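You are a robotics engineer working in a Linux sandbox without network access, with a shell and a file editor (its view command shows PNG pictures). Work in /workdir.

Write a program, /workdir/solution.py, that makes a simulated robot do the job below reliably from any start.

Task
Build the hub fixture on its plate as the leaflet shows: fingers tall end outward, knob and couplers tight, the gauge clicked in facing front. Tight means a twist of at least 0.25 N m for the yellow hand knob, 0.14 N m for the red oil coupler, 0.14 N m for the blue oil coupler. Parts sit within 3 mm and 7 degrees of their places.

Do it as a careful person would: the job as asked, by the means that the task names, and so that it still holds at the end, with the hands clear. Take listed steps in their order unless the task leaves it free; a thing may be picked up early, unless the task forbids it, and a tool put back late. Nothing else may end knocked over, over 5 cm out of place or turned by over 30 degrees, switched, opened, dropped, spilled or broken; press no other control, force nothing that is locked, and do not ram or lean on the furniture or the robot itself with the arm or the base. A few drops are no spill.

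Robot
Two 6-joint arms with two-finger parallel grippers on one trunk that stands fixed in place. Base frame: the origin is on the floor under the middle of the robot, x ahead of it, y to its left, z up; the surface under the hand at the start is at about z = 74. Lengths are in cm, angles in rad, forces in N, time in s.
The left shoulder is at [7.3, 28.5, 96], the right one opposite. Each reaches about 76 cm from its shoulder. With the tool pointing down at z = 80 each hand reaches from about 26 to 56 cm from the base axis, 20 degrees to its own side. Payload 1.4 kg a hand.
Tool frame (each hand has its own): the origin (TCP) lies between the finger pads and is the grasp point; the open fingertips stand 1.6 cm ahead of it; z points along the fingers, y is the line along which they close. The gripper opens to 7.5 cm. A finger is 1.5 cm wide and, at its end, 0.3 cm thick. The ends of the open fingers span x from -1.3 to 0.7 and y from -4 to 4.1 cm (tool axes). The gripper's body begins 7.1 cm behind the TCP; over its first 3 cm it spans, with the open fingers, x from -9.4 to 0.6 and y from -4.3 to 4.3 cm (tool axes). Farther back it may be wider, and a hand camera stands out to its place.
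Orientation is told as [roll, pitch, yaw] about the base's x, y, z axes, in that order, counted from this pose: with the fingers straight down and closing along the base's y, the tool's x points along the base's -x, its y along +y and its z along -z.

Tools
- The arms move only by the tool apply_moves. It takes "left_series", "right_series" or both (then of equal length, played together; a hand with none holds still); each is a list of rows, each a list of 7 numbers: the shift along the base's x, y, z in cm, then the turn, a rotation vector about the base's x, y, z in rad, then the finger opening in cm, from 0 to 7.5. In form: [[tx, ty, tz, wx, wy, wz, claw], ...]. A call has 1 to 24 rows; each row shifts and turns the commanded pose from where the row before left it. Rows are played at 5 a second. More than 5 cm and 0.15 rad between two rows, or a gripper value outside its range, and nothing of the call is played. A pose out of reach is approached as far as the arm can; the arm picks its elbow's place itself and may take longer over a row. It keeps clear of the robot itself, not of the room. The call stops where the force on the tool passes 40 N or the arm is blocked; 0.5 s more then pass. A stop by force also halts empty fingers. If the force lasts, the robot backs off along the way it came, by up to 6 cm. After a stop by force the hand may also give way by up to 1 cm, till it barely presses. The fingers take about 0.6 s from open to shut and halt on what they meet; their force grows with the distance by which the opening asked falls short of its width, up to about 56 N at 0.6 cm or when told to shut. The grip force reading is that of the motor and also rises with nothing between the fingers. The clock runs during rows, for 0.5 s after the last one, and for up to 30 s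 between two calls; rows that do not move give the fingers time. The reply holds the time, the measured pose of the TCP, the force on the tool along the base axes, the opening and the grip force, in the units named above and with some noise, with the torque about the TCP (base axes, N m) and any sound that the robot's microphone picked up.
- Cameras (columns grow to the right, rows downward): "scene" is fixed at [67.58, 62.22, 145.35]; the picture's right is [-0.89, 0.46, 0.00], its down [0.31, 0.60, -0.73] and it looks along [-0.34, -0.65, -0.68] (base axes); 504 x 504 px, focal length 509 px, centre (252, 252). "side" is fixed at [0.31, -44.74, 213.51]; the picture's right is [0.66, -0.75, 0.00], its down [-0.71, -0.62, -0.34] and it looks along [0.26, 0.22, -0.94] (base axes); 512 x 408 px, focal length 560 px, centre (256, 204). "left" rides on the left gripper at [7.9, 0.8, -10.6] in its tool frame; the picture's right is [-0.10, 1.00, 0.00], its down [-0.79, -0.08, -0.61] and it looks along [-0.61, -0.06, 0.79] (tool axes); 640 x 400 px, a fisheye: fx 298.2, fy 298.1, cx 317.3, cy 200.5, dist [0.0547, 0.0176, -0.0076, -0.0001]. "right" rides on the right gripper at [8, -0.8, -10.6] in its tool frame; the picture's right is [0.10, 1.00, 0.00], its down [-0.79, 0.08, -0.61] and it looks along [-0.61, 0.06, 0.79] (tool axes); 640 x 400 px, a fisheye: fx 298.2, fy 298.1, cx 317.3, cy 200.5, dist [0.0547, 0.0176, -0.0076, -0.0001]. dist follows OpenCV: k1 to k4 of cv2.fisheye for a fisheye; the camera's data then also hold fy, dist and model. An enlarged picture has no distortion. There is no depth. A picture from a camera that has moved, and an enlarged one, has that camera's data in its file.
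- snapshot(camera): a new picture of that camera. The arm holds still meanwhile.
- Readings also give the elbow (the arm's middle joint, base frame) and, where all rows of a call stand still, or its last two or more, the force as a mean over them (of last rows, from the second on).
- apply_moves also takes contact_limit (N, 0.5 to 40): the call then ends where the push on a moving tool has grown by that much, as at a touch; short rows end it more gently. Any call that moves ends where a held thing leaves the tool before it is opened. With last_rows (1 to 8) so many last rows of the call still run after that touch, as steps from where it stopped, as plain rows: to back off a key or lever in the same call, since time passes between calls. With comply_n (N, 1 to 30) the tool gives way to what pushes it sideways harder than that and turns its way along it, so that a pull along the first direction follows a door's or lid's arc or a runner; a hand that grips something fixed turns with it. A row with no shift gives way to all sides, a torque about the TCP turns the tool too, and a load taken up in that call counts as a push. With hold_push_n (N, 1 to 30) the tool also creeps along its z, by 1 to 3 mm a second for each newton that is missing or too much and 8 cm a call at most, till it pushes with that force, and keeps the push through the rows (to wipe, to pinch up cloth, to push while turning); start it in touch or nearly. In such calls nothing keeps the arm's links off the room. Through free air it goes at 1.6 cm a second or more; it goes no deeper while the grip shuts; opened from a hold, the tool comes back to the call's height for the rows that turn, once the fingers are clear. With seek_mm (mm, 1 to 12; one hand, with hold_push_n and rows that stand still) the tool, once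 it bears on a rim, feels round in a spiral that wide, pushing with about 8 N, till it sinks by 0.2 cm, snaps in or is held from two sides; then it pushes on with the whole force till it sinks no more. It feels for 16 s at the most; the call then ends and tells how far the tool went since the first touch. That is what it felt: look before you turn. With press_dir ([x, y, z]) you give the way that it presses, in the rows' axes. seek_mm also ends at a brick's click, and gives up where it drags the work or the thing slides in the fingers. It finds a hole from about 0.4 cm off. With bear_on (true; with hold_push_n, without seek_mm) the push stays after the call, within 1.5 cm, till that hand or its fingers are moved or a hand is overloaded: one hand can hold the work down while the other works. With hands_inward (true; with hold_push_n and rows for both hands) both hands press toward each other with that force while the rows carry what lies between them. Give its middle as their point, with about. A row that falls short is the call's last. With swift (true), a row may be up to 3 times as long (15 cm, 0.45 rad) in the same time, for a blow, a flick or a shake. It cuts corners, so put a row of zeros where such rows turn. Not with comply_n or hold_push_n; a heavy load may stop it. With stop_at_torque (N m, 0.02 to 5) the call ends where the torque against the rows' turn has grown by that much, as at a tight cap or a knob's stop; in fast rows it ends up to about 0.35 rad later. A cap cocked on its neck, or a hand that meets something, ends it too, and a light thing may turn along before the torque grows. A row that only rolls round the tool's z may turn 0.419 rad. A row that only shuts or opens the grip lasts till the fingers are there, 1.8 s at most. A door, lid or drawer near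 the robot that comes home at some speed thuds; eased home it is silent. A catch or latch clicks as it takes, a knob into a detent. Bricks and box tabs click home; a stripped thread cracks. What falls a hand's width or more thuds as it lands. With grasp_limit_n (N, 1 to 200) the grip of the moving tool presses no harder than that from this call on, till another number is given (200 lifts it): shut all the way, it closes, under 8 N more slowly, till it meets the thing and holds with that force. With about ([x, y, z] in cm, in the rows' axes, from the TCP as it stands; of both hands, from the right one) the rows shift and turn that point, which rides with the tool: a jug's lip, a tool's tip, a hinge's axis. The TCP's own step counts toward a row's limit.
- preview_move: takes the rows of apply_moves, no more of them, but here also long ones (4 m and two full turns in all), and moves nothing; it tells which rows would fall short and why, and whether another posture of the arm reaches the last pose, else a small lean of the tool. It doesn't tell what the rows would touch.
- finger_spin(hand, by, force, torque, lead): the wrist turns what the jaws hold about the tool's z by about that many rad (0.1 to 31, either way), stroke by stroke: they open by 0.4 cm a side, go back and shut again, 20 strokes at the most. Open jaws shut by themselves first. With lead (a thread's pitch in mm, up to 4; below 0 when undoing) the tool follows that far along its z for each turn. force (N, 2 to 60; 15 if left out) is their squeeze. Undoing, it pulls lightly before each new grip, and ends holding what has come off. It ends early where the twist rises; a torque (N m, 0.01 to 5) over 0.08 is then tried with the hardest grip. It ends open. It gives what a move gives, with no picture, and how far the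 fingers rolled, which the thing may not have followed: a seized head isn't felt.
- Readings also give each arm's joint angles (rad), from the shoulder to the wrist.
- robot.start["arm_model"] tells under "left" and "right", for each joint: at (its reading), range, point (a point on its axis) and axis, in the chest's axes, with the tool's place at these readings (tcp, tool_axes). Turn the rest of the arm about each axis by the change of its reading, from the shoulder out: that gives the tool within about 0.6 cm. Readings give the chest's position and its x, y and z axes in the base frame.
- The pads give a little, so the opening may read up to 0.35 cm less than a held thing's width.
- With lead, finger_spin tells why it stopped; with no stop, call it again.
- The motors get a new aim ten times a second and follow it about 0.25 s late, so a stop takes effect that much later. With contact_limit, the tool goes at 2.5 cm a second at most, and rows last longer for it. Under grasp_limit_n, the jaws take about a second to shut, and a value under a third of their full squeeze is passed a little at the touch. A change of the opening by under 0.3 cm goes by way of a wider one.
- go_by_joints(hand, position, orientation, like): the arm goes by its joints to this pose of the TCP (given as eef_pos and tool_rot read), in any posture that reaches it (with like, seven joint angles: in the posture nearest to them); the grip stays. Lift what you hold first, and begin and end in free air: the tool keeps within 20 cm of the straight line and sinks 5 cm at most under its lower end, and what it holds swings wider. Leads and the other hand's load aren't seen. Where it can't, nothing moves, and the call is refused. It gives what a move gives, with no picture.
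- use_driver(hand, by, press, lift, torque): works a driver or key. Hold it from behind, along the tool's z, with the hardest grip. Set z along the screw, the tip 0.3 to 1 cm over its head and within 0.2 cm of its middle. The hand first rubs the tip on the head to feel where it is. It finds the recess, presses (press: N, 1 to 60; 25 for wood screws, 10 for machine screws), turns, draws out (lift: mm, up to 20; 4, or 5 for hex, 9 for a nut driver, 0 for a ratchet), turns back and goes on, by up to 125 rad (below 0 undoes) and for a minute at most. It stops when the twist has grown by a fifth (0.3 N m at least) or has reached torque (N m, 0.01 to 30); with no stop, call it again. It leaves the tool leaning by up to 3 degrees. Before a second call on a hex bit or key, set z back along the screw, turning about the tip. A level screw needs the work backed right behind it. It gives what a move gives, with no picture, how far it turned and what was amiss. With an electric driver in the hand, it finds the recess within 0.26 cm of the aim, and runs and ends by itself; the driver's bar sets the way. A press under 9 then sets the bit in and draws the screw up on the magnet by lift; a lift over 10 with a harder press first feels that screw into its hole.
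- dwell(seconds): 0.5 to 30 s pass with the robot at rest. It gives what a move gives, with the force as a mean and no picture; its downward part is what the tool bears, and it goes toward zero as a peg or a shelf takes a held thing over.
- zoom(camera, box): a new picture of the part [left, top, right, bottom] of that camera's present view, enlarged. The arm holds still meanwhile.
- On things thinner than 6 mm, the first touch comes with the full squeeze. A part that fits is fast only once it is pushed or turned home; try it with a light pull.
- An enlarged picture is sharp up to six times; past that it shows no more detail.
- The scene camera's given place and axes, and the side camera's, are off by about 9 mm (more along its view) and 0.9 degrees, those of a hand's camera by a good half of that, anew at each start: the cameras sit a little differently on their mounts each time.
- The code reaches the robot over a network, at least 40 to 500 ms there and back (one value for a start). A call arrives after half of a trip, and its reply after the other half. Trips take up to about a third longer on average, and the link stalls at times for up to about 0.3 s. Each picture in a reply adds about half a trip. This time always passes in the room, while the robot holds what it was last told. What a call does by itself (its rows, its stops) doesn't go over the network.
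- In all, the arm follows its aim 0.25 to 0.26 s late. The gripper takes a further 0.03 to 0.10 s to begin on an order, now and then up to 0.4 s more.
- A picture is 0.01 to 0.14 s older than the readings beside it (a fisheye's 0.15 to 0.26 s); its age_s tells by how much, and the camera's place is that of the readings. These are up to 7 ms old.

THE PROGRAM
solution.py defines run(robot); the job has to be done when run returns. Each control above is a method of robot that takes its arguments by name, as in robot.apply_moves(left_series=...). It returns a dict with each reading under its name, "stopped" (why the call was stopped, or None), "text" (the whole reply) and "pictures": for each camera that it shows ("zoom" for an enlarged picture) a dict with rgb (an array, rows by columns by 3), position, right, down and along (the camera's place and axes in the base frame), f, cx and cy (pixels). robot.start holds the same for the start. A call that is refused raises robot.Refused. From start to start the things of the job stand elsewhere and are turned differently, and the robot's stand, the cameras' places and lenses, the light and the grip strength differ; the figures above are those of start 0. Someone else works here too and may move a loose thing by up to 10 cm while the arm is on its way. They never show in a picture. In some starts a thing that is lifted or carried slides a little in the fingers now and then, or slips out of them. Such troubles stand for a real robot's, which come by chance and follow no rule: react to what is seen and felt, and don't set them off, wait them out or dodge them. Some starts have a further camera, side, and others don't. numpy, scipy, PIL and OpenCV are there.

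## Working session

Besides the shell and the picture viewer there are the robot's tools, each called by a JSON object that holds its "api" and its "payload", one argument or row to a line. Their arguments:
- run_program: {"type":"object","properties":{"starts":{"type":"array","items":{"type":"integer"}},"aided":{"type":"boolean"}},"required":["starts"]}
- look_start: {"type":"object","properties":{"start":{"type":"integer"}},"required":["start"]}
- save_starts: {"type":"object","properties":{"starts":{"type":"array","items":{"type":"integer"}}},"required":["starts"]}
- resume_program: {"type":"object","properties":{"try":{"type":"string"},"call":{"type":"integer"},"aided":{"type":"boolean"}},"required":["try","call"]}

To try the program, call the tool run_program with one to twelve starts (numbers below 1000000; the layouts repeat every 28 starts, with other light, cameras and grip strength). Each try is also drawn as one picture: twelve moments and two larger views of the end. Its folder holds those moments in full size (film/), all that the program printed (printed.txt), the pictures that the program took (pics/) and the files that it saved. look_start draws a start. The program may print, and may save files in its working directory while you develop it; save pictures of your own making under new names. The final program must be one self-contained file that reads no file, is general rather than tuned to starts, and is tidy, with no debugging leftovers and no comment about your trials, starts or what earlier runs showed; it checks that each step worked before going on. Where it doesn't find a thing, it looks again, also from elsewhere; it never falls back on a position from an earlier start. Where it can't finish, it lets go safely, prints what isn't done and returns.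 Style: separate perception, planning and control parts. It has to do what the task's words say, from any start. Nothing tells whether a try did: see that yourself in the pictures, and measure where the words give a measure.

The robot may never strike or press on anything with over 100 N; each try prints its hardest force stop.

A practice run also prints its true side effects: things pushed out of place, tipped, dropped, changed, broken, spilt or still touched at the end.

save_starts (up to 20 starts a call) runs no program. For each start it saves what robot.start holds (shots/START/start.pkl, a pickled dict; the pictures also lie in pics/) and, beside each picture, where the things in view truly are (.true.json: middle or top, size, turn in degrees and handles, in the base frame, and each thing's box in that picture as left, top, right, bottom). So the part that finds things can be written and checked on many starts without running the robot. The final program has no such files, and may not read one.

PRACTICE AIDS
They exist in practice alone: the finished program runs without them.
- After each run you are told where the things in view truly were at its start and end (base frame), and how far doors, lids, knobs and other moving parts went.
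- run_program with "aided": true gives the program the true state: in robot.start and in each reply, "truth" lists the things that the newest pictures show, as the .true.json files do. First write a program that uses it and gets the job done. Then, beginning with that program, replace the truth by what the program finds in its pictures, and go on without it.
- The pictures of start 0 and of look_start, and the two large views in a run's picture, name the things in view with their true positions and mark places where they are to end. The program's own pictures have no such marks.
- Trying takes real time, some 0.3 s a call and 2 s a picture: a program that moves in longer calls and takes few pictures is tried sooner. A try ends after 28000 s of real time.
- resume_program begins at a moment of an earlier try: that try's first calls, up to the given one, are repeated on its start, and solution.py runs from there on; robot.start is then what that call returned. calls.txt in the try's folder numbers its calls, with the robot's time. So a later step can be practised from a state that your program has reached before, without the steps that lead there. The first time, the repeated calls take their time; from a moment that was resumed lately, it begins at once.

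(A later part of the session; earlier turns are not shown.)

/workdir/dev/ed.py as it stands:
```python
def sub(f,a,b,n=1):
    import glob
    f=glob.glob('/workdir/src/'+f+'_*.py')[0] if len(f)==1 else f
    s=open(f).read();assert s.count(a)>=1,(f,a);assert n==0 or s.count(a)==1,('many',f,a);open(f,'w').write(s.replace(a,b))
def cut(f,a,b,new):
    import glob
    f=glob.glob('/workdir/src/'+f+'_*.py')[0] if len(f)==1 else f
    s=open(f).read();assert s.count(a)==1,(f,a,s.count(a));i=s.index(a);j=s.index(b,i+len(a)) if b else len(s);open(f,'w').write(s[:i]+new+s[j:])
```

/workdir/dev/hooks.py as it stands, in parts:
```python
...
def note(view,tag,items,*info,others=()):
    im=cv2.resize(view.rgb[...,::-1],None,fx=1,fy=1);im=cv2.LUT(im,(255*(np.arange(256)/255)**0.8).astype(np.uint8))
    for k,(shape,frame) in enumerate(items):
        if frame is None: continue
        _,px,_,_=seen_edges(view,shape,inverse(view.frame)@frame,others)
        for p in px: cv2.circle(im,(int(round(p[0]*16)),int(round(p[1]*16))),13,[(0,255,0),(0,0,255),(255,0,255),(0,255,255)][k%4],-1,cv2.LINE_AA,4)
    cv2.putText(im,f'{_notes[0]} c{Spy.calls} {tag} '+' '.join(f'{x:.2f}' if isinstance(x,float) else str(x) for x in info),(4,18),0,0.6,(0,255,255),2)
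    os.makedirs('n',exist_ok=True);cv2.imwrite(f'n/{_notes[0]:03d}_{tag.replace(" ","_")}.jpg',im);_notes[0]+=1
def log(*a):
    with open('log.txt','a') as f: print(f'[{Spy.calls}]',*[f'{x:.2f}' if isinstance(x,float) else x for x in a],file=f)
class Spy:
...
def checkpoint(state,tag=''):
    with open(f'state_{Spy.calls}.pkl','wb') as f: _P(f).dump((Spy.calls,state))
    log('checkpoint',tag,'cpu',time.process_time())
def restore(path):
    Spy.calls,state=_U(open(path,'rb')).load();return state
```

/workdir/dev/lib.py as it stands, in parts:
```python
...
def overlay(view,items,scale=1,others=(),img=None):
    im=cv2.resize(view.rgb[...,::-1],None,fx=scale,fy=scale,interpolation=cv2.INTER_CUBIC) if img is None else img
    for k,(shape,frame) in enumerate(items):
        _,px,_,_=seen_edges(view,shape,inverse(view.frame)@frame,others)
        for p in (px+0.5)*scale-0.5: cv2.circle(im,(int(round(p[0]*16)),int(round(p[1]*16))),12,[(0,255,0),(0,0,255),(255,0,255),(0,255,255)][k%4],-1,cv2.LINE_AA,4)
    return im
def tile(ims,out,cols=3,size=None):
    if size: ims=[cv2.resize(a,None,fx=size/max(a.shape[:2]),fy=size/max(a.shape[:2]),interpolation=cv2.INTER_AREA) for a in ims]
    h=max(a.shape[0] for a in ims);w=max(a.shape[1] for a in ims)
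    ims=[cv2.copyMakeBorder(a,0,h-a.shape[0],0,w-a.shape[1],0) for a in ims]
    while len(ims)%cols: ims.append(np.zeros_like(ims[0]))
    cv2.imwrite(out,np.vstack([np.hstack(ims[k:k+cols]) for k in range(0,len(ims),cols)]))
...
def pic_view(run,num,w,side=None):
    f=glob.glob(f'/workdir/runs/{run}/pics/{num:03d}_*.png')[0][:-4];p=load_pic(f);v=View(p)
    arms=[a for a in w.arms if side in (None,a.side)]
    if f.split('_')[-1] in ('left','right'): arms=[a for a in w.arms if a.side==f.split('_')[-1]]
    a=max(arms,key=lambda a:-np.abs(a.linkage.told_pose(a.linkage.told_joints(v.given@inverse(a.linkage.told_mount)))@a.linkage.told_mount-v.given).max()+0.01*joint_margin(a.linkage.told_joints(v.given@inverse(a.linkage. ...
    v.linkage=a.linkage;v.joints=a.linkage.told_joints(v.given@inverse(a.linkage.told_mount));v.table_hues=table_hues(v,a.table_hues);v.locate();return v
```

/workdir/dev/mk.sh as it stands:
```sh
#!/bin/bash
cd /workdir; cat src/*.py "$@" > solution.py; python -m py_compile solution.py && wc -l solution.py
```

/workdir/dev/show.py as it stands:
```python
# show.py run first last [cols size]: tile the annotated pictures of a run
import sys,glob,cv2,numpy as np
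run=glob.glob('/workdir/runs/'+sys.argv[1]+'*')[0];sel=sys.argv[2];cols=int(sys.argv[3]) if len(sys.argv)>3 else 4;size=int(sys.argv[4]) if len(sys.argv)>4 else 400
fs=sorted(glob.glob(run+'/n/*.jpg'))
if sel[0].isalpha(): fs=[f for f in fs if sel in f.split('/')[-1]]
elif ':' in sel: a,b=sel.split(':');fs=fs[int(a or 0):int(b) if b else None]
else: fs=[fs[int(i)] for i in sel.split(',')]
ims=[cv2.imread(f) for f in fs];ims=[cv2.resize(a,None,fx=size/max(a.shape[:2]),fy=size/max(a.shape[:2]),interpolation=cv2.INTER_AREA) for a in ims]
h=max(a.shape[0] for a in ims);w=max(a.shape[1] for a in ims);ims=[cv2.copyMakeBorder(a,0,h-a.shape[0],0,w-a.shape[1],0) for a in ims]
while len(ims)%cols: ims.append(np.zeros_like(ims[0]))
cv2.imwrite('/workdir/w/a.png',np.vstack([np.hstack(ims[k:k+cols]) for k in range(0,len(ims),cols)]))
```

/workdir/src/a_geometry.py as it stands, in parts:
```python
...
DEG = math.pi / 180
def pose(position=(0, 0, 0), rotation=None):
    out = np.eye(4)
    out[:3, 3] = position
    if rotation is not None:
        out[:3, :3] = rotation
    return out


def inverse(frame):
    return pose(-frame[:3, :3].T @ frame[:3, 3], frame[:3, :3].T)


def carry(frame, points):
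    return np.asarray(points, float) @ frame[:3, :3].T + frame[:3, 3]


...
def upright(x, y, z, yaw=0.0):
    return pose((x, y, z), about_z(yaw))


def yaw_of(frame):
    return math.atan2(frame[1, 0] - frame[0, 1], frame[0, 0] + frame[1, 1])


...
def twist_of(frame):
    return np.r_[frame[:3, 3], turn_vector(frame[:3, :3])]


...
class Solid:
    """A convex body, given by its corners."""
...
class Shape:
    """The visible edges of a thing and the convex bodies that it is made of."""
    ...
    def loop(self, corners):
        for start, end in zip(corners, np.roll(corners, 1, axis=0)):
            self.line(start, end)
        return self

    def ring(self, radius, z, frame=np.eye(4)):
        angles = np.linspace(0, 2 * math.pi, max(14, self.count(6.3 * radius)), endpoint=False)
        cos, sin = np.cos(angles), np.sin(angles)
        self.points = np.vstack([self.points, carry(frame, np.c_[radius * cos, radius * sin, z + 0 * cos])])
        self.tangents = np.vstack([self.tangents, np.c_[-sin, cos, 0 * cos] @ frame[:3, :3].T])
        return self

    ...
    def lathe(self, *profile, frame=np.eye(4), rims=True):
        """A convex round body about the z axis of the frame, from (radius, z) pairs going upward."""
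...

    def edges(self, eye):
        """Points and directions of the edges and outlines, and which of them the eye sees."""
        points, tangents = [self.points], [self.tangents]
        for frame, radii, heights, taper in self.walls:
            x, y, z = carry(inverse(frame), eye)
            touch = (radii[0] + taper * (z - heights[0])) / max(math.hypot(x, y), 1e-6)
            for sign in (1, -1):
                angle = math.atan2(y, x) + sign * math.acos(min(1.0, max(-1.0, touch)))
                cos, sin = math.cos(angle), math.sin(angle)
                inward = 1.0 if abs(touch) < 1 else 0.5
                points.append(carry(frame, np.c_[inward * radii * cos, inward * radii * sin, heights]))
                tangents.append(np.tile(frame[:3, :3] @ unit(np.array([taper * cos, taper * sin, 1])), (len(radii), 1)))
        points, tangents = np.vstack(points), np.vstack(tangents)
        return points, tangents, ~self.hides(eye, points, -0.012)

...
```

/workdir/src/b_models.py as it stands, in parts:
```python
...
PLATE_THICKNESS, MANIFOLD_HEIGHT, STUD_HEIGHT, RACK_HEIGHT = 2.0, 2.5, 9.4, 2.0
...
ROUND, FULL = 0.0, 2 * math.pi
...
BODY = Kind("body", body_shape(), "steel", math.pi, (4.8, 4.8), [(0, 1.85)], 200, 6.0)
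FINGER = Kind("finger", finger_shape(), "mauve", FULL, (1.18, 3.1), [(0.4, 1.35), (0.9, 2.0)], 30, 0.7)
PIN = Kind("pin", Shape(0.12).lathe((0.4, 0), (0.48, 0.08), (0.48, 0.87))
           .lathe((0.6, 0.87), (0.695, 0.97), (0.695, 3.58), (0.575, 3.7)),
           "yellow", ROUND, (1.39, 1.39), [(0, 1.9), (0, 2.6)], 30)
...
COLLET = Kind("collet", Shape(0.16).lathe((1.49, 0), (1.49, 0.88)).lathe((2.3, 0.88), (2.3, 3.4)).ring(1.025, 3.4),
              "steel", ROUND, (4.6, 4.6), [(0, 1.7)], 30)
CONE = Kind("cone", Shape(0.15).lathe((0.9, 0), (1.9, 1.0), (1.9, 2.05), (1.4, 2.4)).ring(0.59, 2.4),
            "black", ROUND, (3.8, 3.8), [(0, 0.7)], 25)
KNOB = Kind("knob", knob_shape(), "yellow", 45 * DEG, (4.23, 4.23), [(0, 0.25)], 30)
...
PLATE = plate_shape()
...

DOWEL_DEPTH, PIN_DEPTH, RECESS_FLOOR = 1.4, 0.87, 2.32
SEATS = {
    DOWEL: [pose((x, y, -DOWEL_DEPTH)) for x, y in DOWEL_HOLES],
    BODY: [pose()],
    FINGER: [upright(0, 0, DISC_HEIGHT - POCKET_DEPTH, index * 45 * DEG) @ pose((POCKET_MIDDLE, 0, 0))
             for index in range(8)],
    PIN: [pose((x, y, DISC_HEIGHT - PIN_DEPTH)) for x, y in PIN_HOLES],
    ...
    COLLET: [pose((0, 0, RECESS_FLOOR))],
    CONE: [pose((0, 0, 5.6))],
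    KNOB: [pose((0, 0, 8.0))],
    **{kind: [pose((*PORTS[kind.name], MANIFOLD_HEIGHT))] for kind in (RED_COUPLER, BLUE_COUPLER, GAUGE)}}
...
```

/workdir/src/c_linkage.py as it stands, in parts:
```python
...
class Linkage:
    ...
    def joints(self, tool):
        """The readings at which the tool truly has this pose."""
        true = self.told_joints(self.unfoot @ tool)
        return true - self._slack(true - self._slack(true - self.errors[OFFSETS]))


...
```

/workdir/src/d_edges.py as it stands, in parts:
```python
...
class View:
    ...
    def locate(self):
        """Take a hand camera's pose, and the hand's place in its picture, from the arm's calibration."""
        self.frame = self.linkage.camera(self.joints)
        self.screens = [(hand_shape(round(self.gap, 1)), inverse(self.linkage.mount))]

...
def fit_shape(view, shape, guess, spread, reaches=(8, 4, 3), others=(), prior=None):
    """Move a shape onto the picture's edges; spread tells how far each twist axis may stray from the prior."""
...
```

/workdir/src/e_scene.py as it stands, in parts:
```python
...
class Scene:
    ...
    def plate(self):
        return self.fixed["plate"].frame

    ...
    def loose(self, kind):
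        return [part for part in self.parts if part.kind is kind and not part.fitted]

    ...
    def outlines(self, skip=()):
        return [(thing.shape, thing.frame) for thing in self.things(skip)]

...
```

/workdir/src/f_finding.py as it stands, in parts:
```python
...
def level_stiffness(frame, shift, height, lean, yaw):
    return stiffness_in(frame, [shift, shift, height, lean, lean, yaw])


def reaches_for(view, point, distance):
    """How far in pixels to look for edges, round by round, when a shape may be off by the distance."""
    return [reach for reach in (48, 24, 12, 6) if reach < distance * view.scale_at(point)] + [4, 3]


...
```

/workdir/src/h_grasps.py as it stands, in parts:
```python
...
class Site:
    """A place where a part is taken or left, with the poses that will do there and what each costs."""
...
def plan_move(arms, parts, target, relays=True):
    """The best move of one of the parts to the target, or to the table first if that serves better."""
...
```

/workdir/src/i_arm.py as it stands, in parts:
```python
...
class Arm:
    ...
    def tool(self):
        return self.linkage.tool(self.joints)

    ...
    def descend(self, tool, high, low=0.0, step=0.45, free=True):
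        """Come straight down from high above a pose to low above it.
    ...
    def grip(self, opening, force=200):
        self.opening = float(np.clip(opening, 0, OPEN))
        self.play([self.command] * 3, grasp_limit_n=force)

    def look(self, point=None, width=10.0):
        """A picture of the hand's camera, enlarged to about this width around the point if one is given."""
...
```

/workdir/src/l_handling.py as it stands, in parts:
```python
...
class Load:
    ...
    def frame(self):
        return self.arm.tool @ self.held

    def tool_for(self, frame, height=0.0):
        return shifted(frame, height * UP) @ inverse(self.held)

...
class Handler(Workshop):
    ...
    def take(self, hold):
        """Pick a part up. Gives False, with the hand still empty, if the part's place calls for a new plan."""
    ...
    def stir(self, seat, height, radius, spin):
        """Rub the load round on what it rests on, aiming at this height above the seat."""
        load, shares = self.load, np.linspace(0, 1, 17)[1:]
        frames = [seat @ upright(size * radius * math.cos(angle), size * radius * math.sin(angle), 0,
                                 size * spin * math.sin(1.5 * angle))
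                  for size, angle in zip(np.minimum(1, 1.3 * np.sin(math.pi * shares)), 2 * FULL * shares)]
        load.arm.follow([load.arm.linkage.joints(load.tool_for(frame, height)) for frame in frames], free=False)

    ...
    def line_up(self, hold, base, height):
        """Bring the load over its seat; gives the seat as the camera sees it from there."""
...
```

View /workdir/w/b.png

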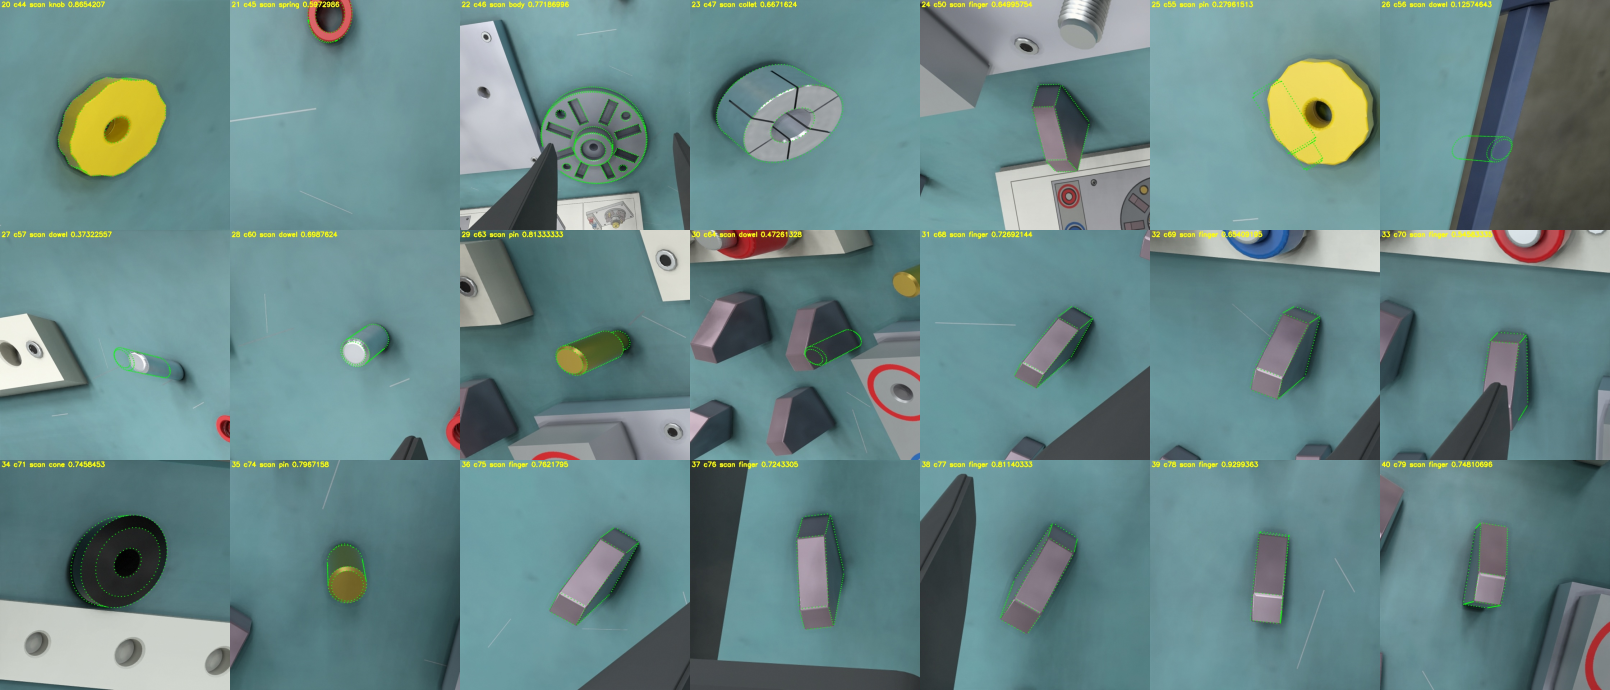

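View /workdir/w/a.png

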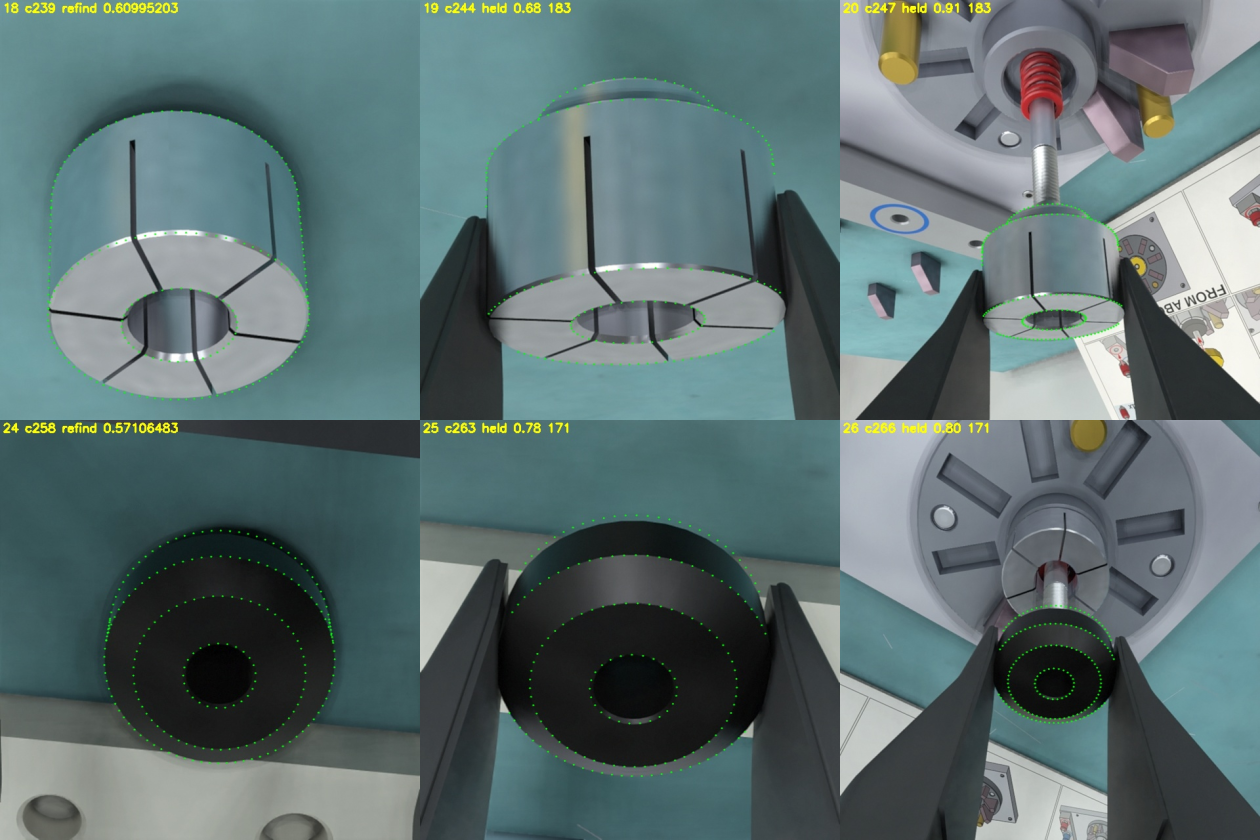

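```bash
cd /workdir && python - <<'E'
exec(open('dev/ed.py').read())
sub('b','"steel", ROUND, (4.6, 4.6), [(0, 1.7)], 30)','"steel", ROUND, (4.6, 4.6), [(0, 1.7)], 30, 1.5, mirrors=True)')
sub('b','lathe((0.9, 0), (1.9, 1.0), (1.9, 2.05)','lathe((0.9, 0), (1.9, 1.15), (1.9, 2.05)')
sub('b','"black", ROUND, (3.8, 3.8), [(0, 0.7)], 25)','"black", ROUND, (3.8, 3.8), [(0, 1.1)], 25, 0.8, mirrors=True)')
sub('b','1.4, 0.87, 2.32','1.4, 0.9, 2.4')
sub('b','pose((0, 0, 5.6))','pose((0, 0, 4.7))')
sub('b','pose((0, 0, 8.0))','pose((0, 0, 7.1))')
E
cat > dev/e10.py <<'E'
def ft(arm): return np.array(arm.reply[arm.side+'_ft_force']),np.array(arm.reply[arm.side+'_wrist_torque'])
def run(robot):
    Spy.robot=robot;w=restore('/workdir/runs/025_start0/state_272.pkl');sc=w.scene
    base=sc.fixed['plate'];kind=KNOB
    target=Site(sc,kind,base.frame@pose((0,0,STUD_HEIGHT)),4,care=1.0)
    right=w.arms[0]
    for k in range(3):
        m=plan_move(w.arms,sc.loose(kind),target);log('plan',m.cost,m.take.arm.side,m.leave.site is target,math.acos(min(1,-(m.leave.frame@m.leave.grip.tool)[2,2]))/DEG,m.take.arm.linkage.joints(m.leave.frame@m.leave.grip.tool))
        if w.take(m.take): break
    arm=m.take.arm;load=w.load
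    seat=w.line_up(m.leave,base,0.0);checkpoint((w,seat))
    for k in range(2):
        arm.descend(load.tool_for(seat),0.7,-1.0,free=False)
        log('dab',twist_of(inverse(seat)@load.frame),*ft(arm))
        note(arm.look(seat[:3,3],8),'dab',[(kind.shape,load.frame)])
    w.stir(seat,-1.0,0.25,0);log('stir',twist_of(inverse(seat)@load.frame),*ft(arm))
    note(arm.look(seat[:3,3],8),'dab',[(kind.shape,load.frame)])
    checkpoint((w,seat))
E
dev/mk.sh dev/hooks.py dev/e10.py
```

```text
1843 solution.py
```

{"api": "resume_program", "payload": {
  "try": "025_start0",
  "call": 272
}}

```text
start 0: the program ran to its end; ended at 488 s after 17 calls; force stops 0; side effects: fix knob is still touched; picture: runs/026_start0/film.png
truly, at the start (base frame, cm): steel dowel middle [28.8, 6.6, 75.4], turned -17.0 degrees; brass stop pin middle [45.6, -33.4, 75.8], turned -6.0 degrees; steel dowel middle [22.0, -18.0, 75.4], turned -93.0 degrees; brass stop pin middle [30.8, -23.5, 75.8], turned 180.0 degrees; grey fixture body middle [48.6, 5.1, 75.6], turned -166.0 degrees; rest finger middle [34.0, -31.8, 75.7], turned 1.0 degrees; rest finger middle [33.2, -36.9, 75.7], turned -18.0 degrees; rest finger middle [39.8, -36.3, 75.7], turned 3.0 degrees; rest finger middle [40.5, -43.6, 75.7], turned -32.0 degrees; rest finger middle [55.4, -23.9, 75.7], turned -10.0 degrees; rest finger middle [50.1, -37.9, 75.7], turned -26.0 degrees; rest finger middle [58.2, -37.8, 75.7], turned 16.0 degrees; rest finger middle [49.3, -47.5, 75.7], turned -27.0 degrees; red spring middle [33.0, 10.3, 75.1], turned 8.0 degrees; slotted collet middle [50.1, 30.3, 75.7], turned 132.0 degrees; black spreader cone middle [23.1, -9.5, 75.2], turned -97.0 degrees
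truly, at the end (base frame, cm): steel dowel middle [44.6, -16.1, 76.0], turned -62.0 degrees; brass stop pin middle [32.6, -15.3, 74.7], turned 180.0 degrees; steel dowel middle [40.4, -5.9, 76.0], turned -95.0 degrees; brass stop pin middle [47.6, -8.9, 78.5], turned 177.0 degrees; grey fixture body middle [42.5, -11.0, 77.6], turned -90.0 degrees; rest finger middle [34.0, -31.8, 75.7], turned 1.0 degrees; rest finger middle [47.0, -11.0, 78.3], turned 1.0 degrees; rest finger middle [39.8, -36.3, 75.7], turned 3.0 degrees; rest finger middle [45.7, -7.8, 78.3], turned 45.0 degrees; rest finger middle [55.4, -23.9, 75.7], turned -10.0 degrees; rest finger middle [50.1, -37.9, 75.7], turned -26.0 degrees; rest finger middle [58.2, -37.8, 75.7], turned 16.0 degrees; rest finger middle [49.3, -47.5, 75.7], turned -27.0 degrees; red spring middle [42.5, -11.0, 79.5], turned -24.0 degrees; slotted collet middle [42.5, -11.0, 80.1], turned 83.0 degrees; black spreader cone middle [23.0, -10.2, 75.2], turned -97.0 degrees
```

```bash
cd /workdir && cut -c1-190 runs/026_start0/log.txt; python dev/show.py 026_start0 : 4 400; head -5 runs/026_start0/calls.txt | cut -c1-200; grep -n "stopped\|left the" runs/026_start0/calls.txt | cut -c1-200 | head
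```

```text
[272] plan 1.29 left True 32.00 [0.832 0.764 1.235 0.581 1.559 0.097]
[275] refind knob 0.66430736 [ 0.03  -0.92  -0.013  0.002  0.001 -0.015]
[277]   at grasp [-0.002  0.075 -0.038] [ 0.029  0.179 -0.131]
[278] gripped knob 4.05 27.40
[279] lifted [ 0.131  0.018 -0.025] [0.0, -0.3, -2.2]
[280] held 0.72 141 [ 0.088 -0.11   0.173] [-0.139 -0.171  0.024] 4.05
[283] held 0.86 139 [ 0.027 -0.024 -0.011] [-0.046  0.008  0.053] 4.05
[283] base 0.78 208 [-0.143 -0.152  0.053 -0.     0.    -0.003]
[283] offset [ 0.091  0.343  1.18   0.007  0.006 -0.   ]
[283] checkpoint  cpu 2.61
[284] dab [ 0.487 -0.01  -0.531 -0.002 -0.026 -0.001] [ 1.4 -1.1  0.9] [ 0.02  0.05 -0.04]
[286] dab [ 0.509  0.01  -0.698 -0.004 -0.019  0.001] [ 0.7 -1.9 -0.2] [ 0.05  0.01 -0.06]
[288] stir [ 0.605  0.231 -1.091 -0.003 -0.025  0.006] [ 2.1 -1.8 -2.4] [-0.13  0.06 -0.03]
[289] checkpoint  cpu 2.87
1 3.4 s apply_moves
2 4.9 s apply_moves
3 5.0 s zoom
4 5.3 s snapshot
5 7.3 s apply_moves
```

View /workdir/w/a.png

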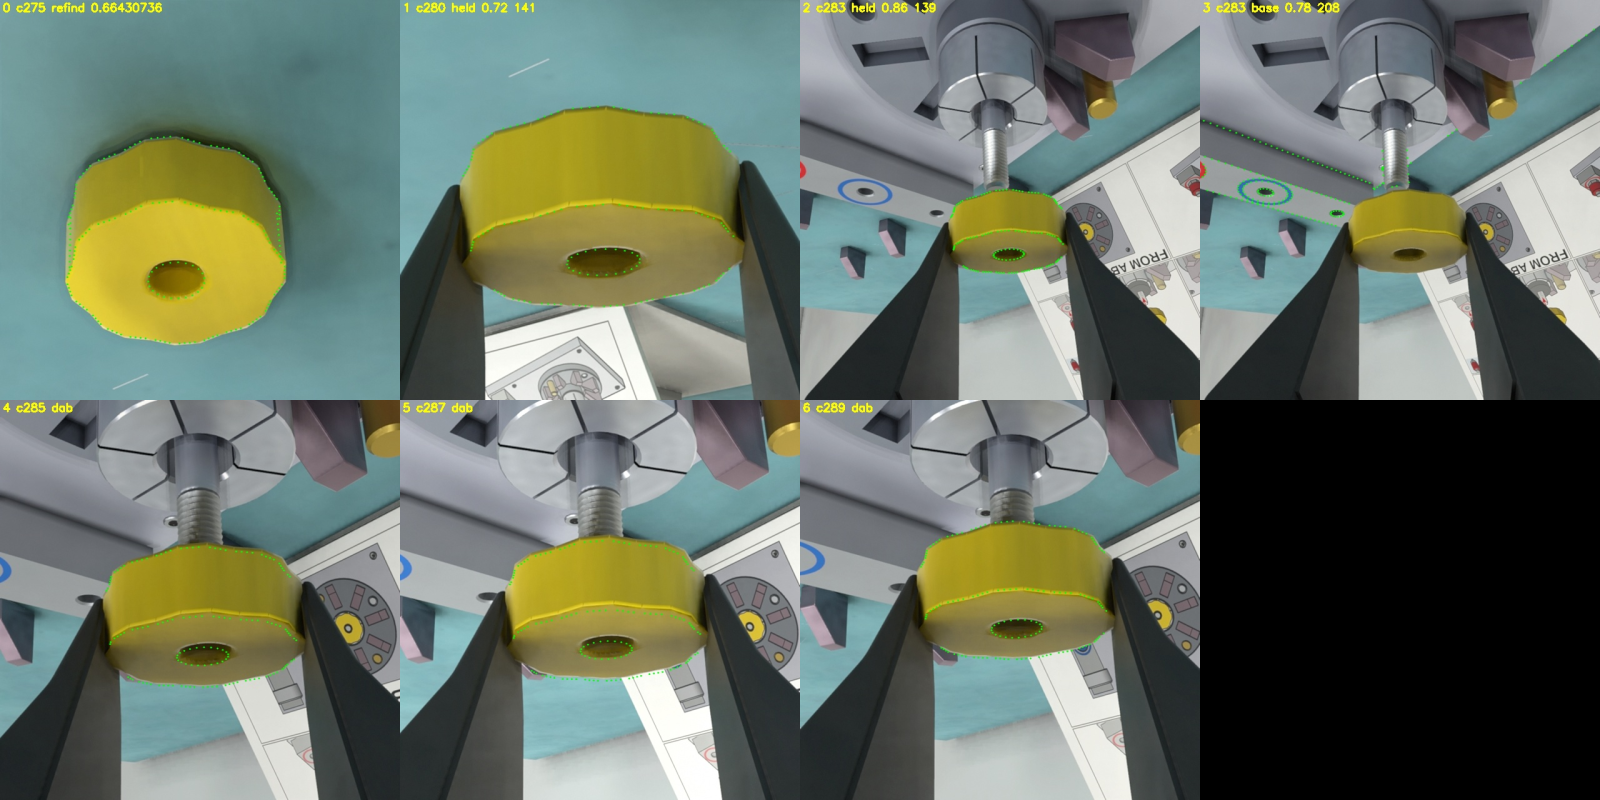

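```bash
cd /workdir && python - <<'E'
exec(open('dev/ed.py').read())
sub('a','''    def edges(self, eye):''','''    def add(self, shape, frame):
        """Take in another shape that stands in this frame."""
        self.points = np.vstack([self.points, carry(frame, shape.points)])
        self.tangents = np.vstack([self.tangents, shape.tangents @ frame[:3, :3].T])
        self.walls += [(frame @ wall[0], *wall[1:]) for wall in shape.walls]
        self.solids += [Solid(carry(frame, solid.corners)) for solid in shape.solids]
        return self

    def edges(self, eye):''')
E
ls runs/026_start0/pics; cat > w/t.py <<'E'
exec(open('/workdir/dev/lib.py').read())
w,seat=restore('/workdir/runs/026_start0/state_283.pkl');sc=w.scene
fs=sorted(glob.glob('/workdir/runs/026_start0/pics/*zoom.png'));nums=[int(f.split('/')[-1][:3]) for f in fs]
v=pic_view('026_start0',nums[2],w,'left');v.gap=4.05;v.locate()
comp=Shape(1).add(PLATE,np.eye(4)).add(BODY.shape,np.eye(4)).add(COLLET.shape,SEATS[COLLET][0]).add(PIN.shape,SEATS[PIN][0])
for i in (0,1): comp.add(FINGER.shape,SEATS[FINGER][i])
oth=[(KNOB.shape,w.load.part.frame)];ims=[]
top=np.array([0,0,9.4])
for sh,lean in ((PLATE,0.004),(comp,0.004),(comp,0.015)):
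    t=time.time()
    f=fit_shape(v,sh,sc.plate,level_stiffness(sc.plate,0.3,0.2,lean,lean),reaches_for(v,sc.plate[:3,3],0.6),oth if sh is comp else sc.outlines([sc.fixed['plate'],sc.fixed['beam']]))
    print(f.support,f.count,carry(inverse(sc.plate)@f.frame,top)-top,twist_of(inverse(sc.plate)@f.frame),time.time()-t)
    ims.append(overlay(v,[(sh,f.frame)],1,oth))
print(v.rgb.shape)
tile(ims,'/workdir/w/a.png',3,520)
E
python w/t.py
```

```text
319_zoom.json
319_zoom.png
322_zoom.json
322_zoom.png
327_zoom.json
327_zoom.png
331_zoom.json
331_zoom.png
333_zoom.json
333_zoom.png
335_zoom.json
335_zoom.png
337_zoom.json
337_zoom.png
0.0 0 [0. 0. 0.] [0. 0. 0. 0. 0. 0.] 0.005312919616699219
0.0 0 [0. 0. 0.] [0. 0. 0. 0. 0. 0.] 0.019168853759765625
0.0 0 [0. 0. 0.] [0. 0. 0. 0. 0. 0.] 0.021542072296142578
(640, 640, 3)
```

View /workdir/w/a.png

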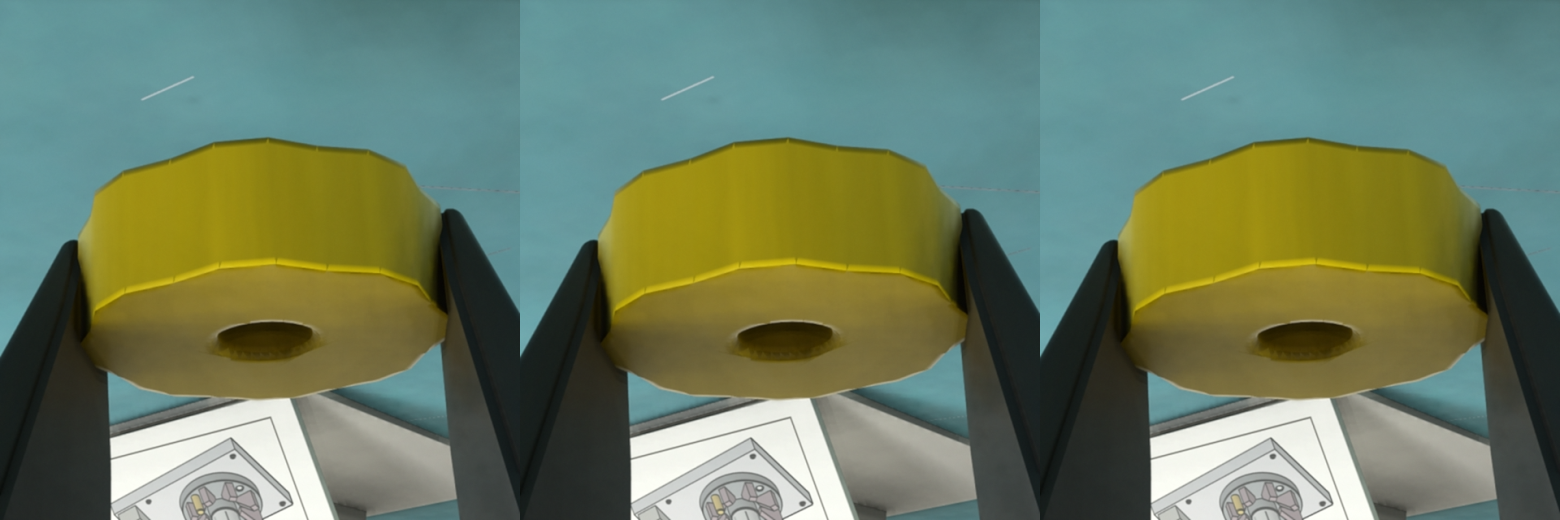

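```bash
cd /workdir && sed -i 's/nums\[2\]/nums[3]/' w/t.py && cat >> w/t.py <<'E'
def ks(R,r,h,a=7.6):
    corners = [(radius * math.cos(angle), radius * math.sin(angle)) for lobe in range(8) for radius, angle in ((R, (45 * lobe - a) * DEG), (R, (45 * lobe + a) * DEG),(r, (45 * lobe + 22.5) * DEG))]
    shape = Shape(0.15).lathe((r+0.02, 0), (r+0.02, h), rims=False).ring(0.55, h)
    return shape.loop([(x, y, 0) for x, y in corners]).loop([(x, y, h) for x, y in corners])
vs=[]
for n in (nums[1],nums[2],nums[4]):
    v=pic_view('026_start0',n,w,'left');v.gap=4.05 if n!=nums[1] else 6.0;v.locate();vs.append(v)
g=[None,vs[1].linkage.tool(vs[1].joints)@w.load.held,vs[2].linkage.tool(vs[2].joints)@w.load.held]
g[0]=upright(*g[1][:2,3],74,yaw_of(g[1]))
for h in (1.4,1.5,1.6,1.7,1.8):
  for r in (1.95,2.0):
    sh=ks(2.1,r,h);fs=[fit_shape(v,sh,gg,[0.3]*3+[0.02]*3,(24,12,6,4,3)) for v,gg in zip(vs,g)]
    print(h,r,[round(f.support,2) for f in fs],fs[0].frame[2,3],[(inverse(v.linkage.tool(v.joints))@f.frame)[:3,3] for v,f in zip(vs[1:],fs[1:])])
E
python w/t.py
```

```text
0.7761904761904762 210 [-0.163 -0.129  0.073] [-0.164 -0.128  0.073  0.     0.    -0.002] 0.0792086124420166
0.6398809523809523 1008 [-0.096 -0.199 -0.092] [-0.118 -0.23  -0.092 -0.003  0.002 -0.004] 0.15967750549316406
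0.66402378592666 1009 [-0.089 -0.192 -0.099] [-0.112 -0.245 -0.098 -0.006  0.002 -0.005] 0.15746355056762695
(640, 640, 3)
1.4 1.95 [0.54, 0.72, 0.73] 74.26699882219006 [array([ 0.483, -0.024,  1.63 ]), array([ 0.446, -0.024,  1.674])]
1.4 2.0 [0.63, 0.76, 0.77] 74.21266818948082 [array([ 0.442, -0.026,  1.688]), array([ 0.405, -0.032,  1.73 ])]
1.5 1.95 [0.63, 0.61, 0.65] 74.1733834072631 [array([ 0.242, -0.05 ,  2.074]), array([ 0.287, -0.019,  2.009])]
1.5 2.0 [0.62, 0.55, 0.71] 74.12688654654447 [array([ 0.25 , -0.048,  2.062]), array([ 0.25 , -0.035,  2.056])]
1.6 1.95 [0.55, 0.51, 0.56] 74.03565986281656 [array([ 0.436, -0.027,  1.979]), array([ 0.406, -0.02 ,  2.011])]
1.6 2.0 [0.52, 0.53, 0.56] 73.90814996623482 [array([ 0.399, -0.032,  2.027]), array([ 0.322, -0.033,  2.118])]
1.7 1.95 [0.48, 0.52, 0.58] 73.9143619440456 [array([ 0.144, -0.057,  2.383]), array([ 0.476, -0.021,  2.073])]
1.7 2.0 [0.53, 0.4, 0.58] 73.79391951282068 [array([ 0.082, -0.065,  2.474]), array([ 0.39 , -0.029,  2.184])]
1.8 1.95 [0.43, 0.34, 0.3] 73.6076295302633 [array([ 0.409, -0.015,  1.818]), array([ 0.468, -0.027,  1.618])]
1.8 2.0 [0.48, 0.35, 0.37] 73.61578526222156 [array([ 0.379, -0.038,  1.857]), array([ 0.406, -0.039,  1.688])]
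```

View /workdir/w/a.png

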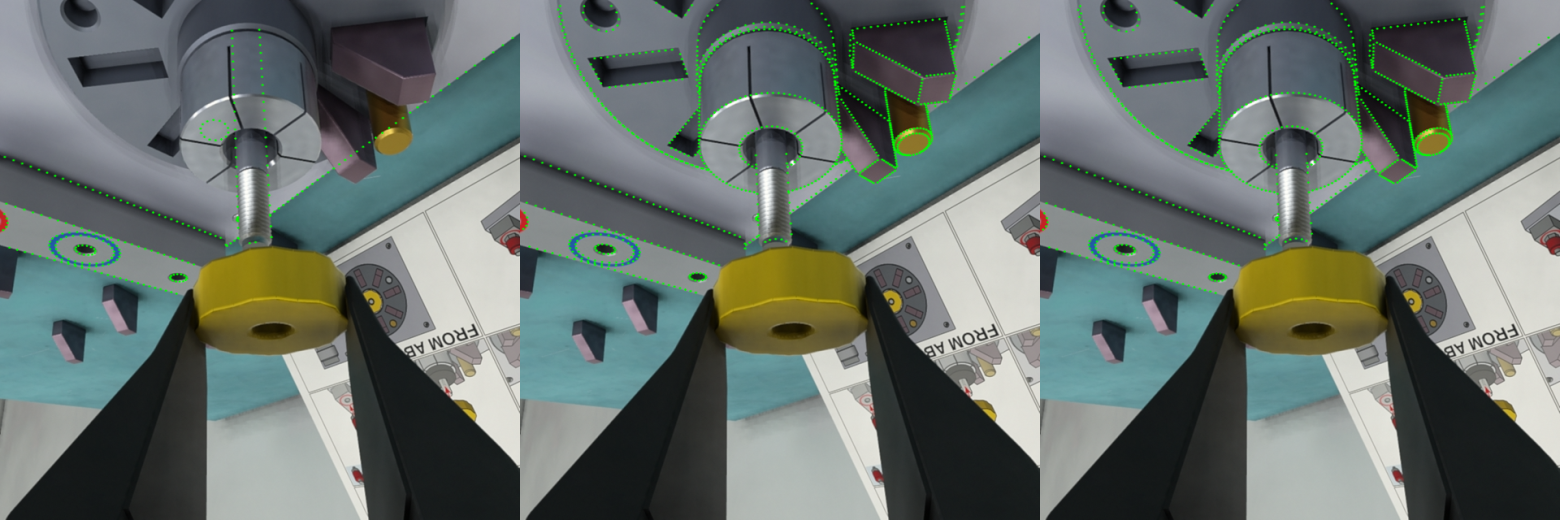

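```bash
cd /workdir && cat > w/t.py <<'E'
exec(open('/workdir/dev/lib.py').read())
w,seat=restore('/workdir/runs/026_start0/state_283.pkl');sc=w.scene
fs=sorted(glob.glob('/workdir/runs/026_start0/pics/*zoom.png'));nums=[int(f.split('/')[-1][:3]) for f in fs]
comp=Shape(1).add(PLATE,np.eye(4)).add(BODY.shape,np.eye(4)).add(COLLET.shape,SEATS[COLLET][0]).add(PIN.shape,SEATS[PIN][0])
for i in (0,1): comp.add(FINGER.shape,SEATS[FINGER][i])
def ks(R,r,h,a=7.6):
    corners = [(radius * math.cos(angle), radius * math.sin(angle)) for lobe in range(8) for radius, angle in ((R, (45 * lobe - a) * DEG), (R, (45 * lobe + a) * DEG),(r, (45 * lobe + 22.5) * DEG))]
    shape = Shape(0.15).lathe((r+0.02, 0), (r+0.02, h), rims=False).ring(0.55, h)
    return shape.loop([(x, y, 0) for x, y in corners]).loop([(x, y, h) for x, y in corners])
ims=[]
for n in nums[3:]:
    v=pic_view('026_start0',n,w,'left');v.gap=4.05;v.locate();tool=v.linkage.tool(v.joints);kf=tool@w.load.held
    f=fit_shape(v,comp,sc.plate,level_stiffness(sc.plate,0.3,0.2,0.004,0.004),reaches_for(v,sc.plate[:3,3],0.6),[(KNOB.shape,kf)])
    k=fit_shape(v,KNOB.shape,kf,[0.3]*3+[0.03]*3,(24,12,6,4,3))
    print(n,round(f.support,2),twist_of(inverse(sc.plate)@f.frame),round(k.support,2),twist_of(inverse(f.frame)@k.frame),(inverse(tool)@k.frame)[:3,3],w.load.held[:3,3])
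    ims.append(overlay(v,[(comp,f.frame),(KNOB.shape,k.frame)],1))
tile(ims[1:],'/workdir/w/a.png',3,520)
E
python w/t.py
```

```text
331 0.64 [-0.118 -0.23  -0.092 -0.003  0.002 -0.004] 0.84 [ 0.213  0.267 10.727  0.014  0.002 -0.783] [ 0.258 -0.044  1.991] [ 0.276 -0.043  1.967]
333 0.55 [-0.038 -0.183 -0.155 -0.001  0.005 -0.003] 0.8 [ 0.214 -0.267  9.025 -0.013 -0.032 -0.778] [ 0.24  -0.046  2.016] [ 0.276 -0.043  1.967]
335 0.57 [-0.079 -0.24  -0.174 -0.005  0.004 -0.002] 0.78 [ 0.266 -0.263  8.852 -0.007 -0.024 -0.785] [ 0.237 -0.051  2.03 ] [ 0.276 -0.043  1.967]
337 0.63 [ 0.15  -0.112 -0.028 -0.006  0.003  0.001] 0.8 [ 0.258 -0.325  8.378  0.012 -0.003 -0.789] [ 0.264 -0.049  2.02 ] [ 0.276 -0.043  1.967]
```

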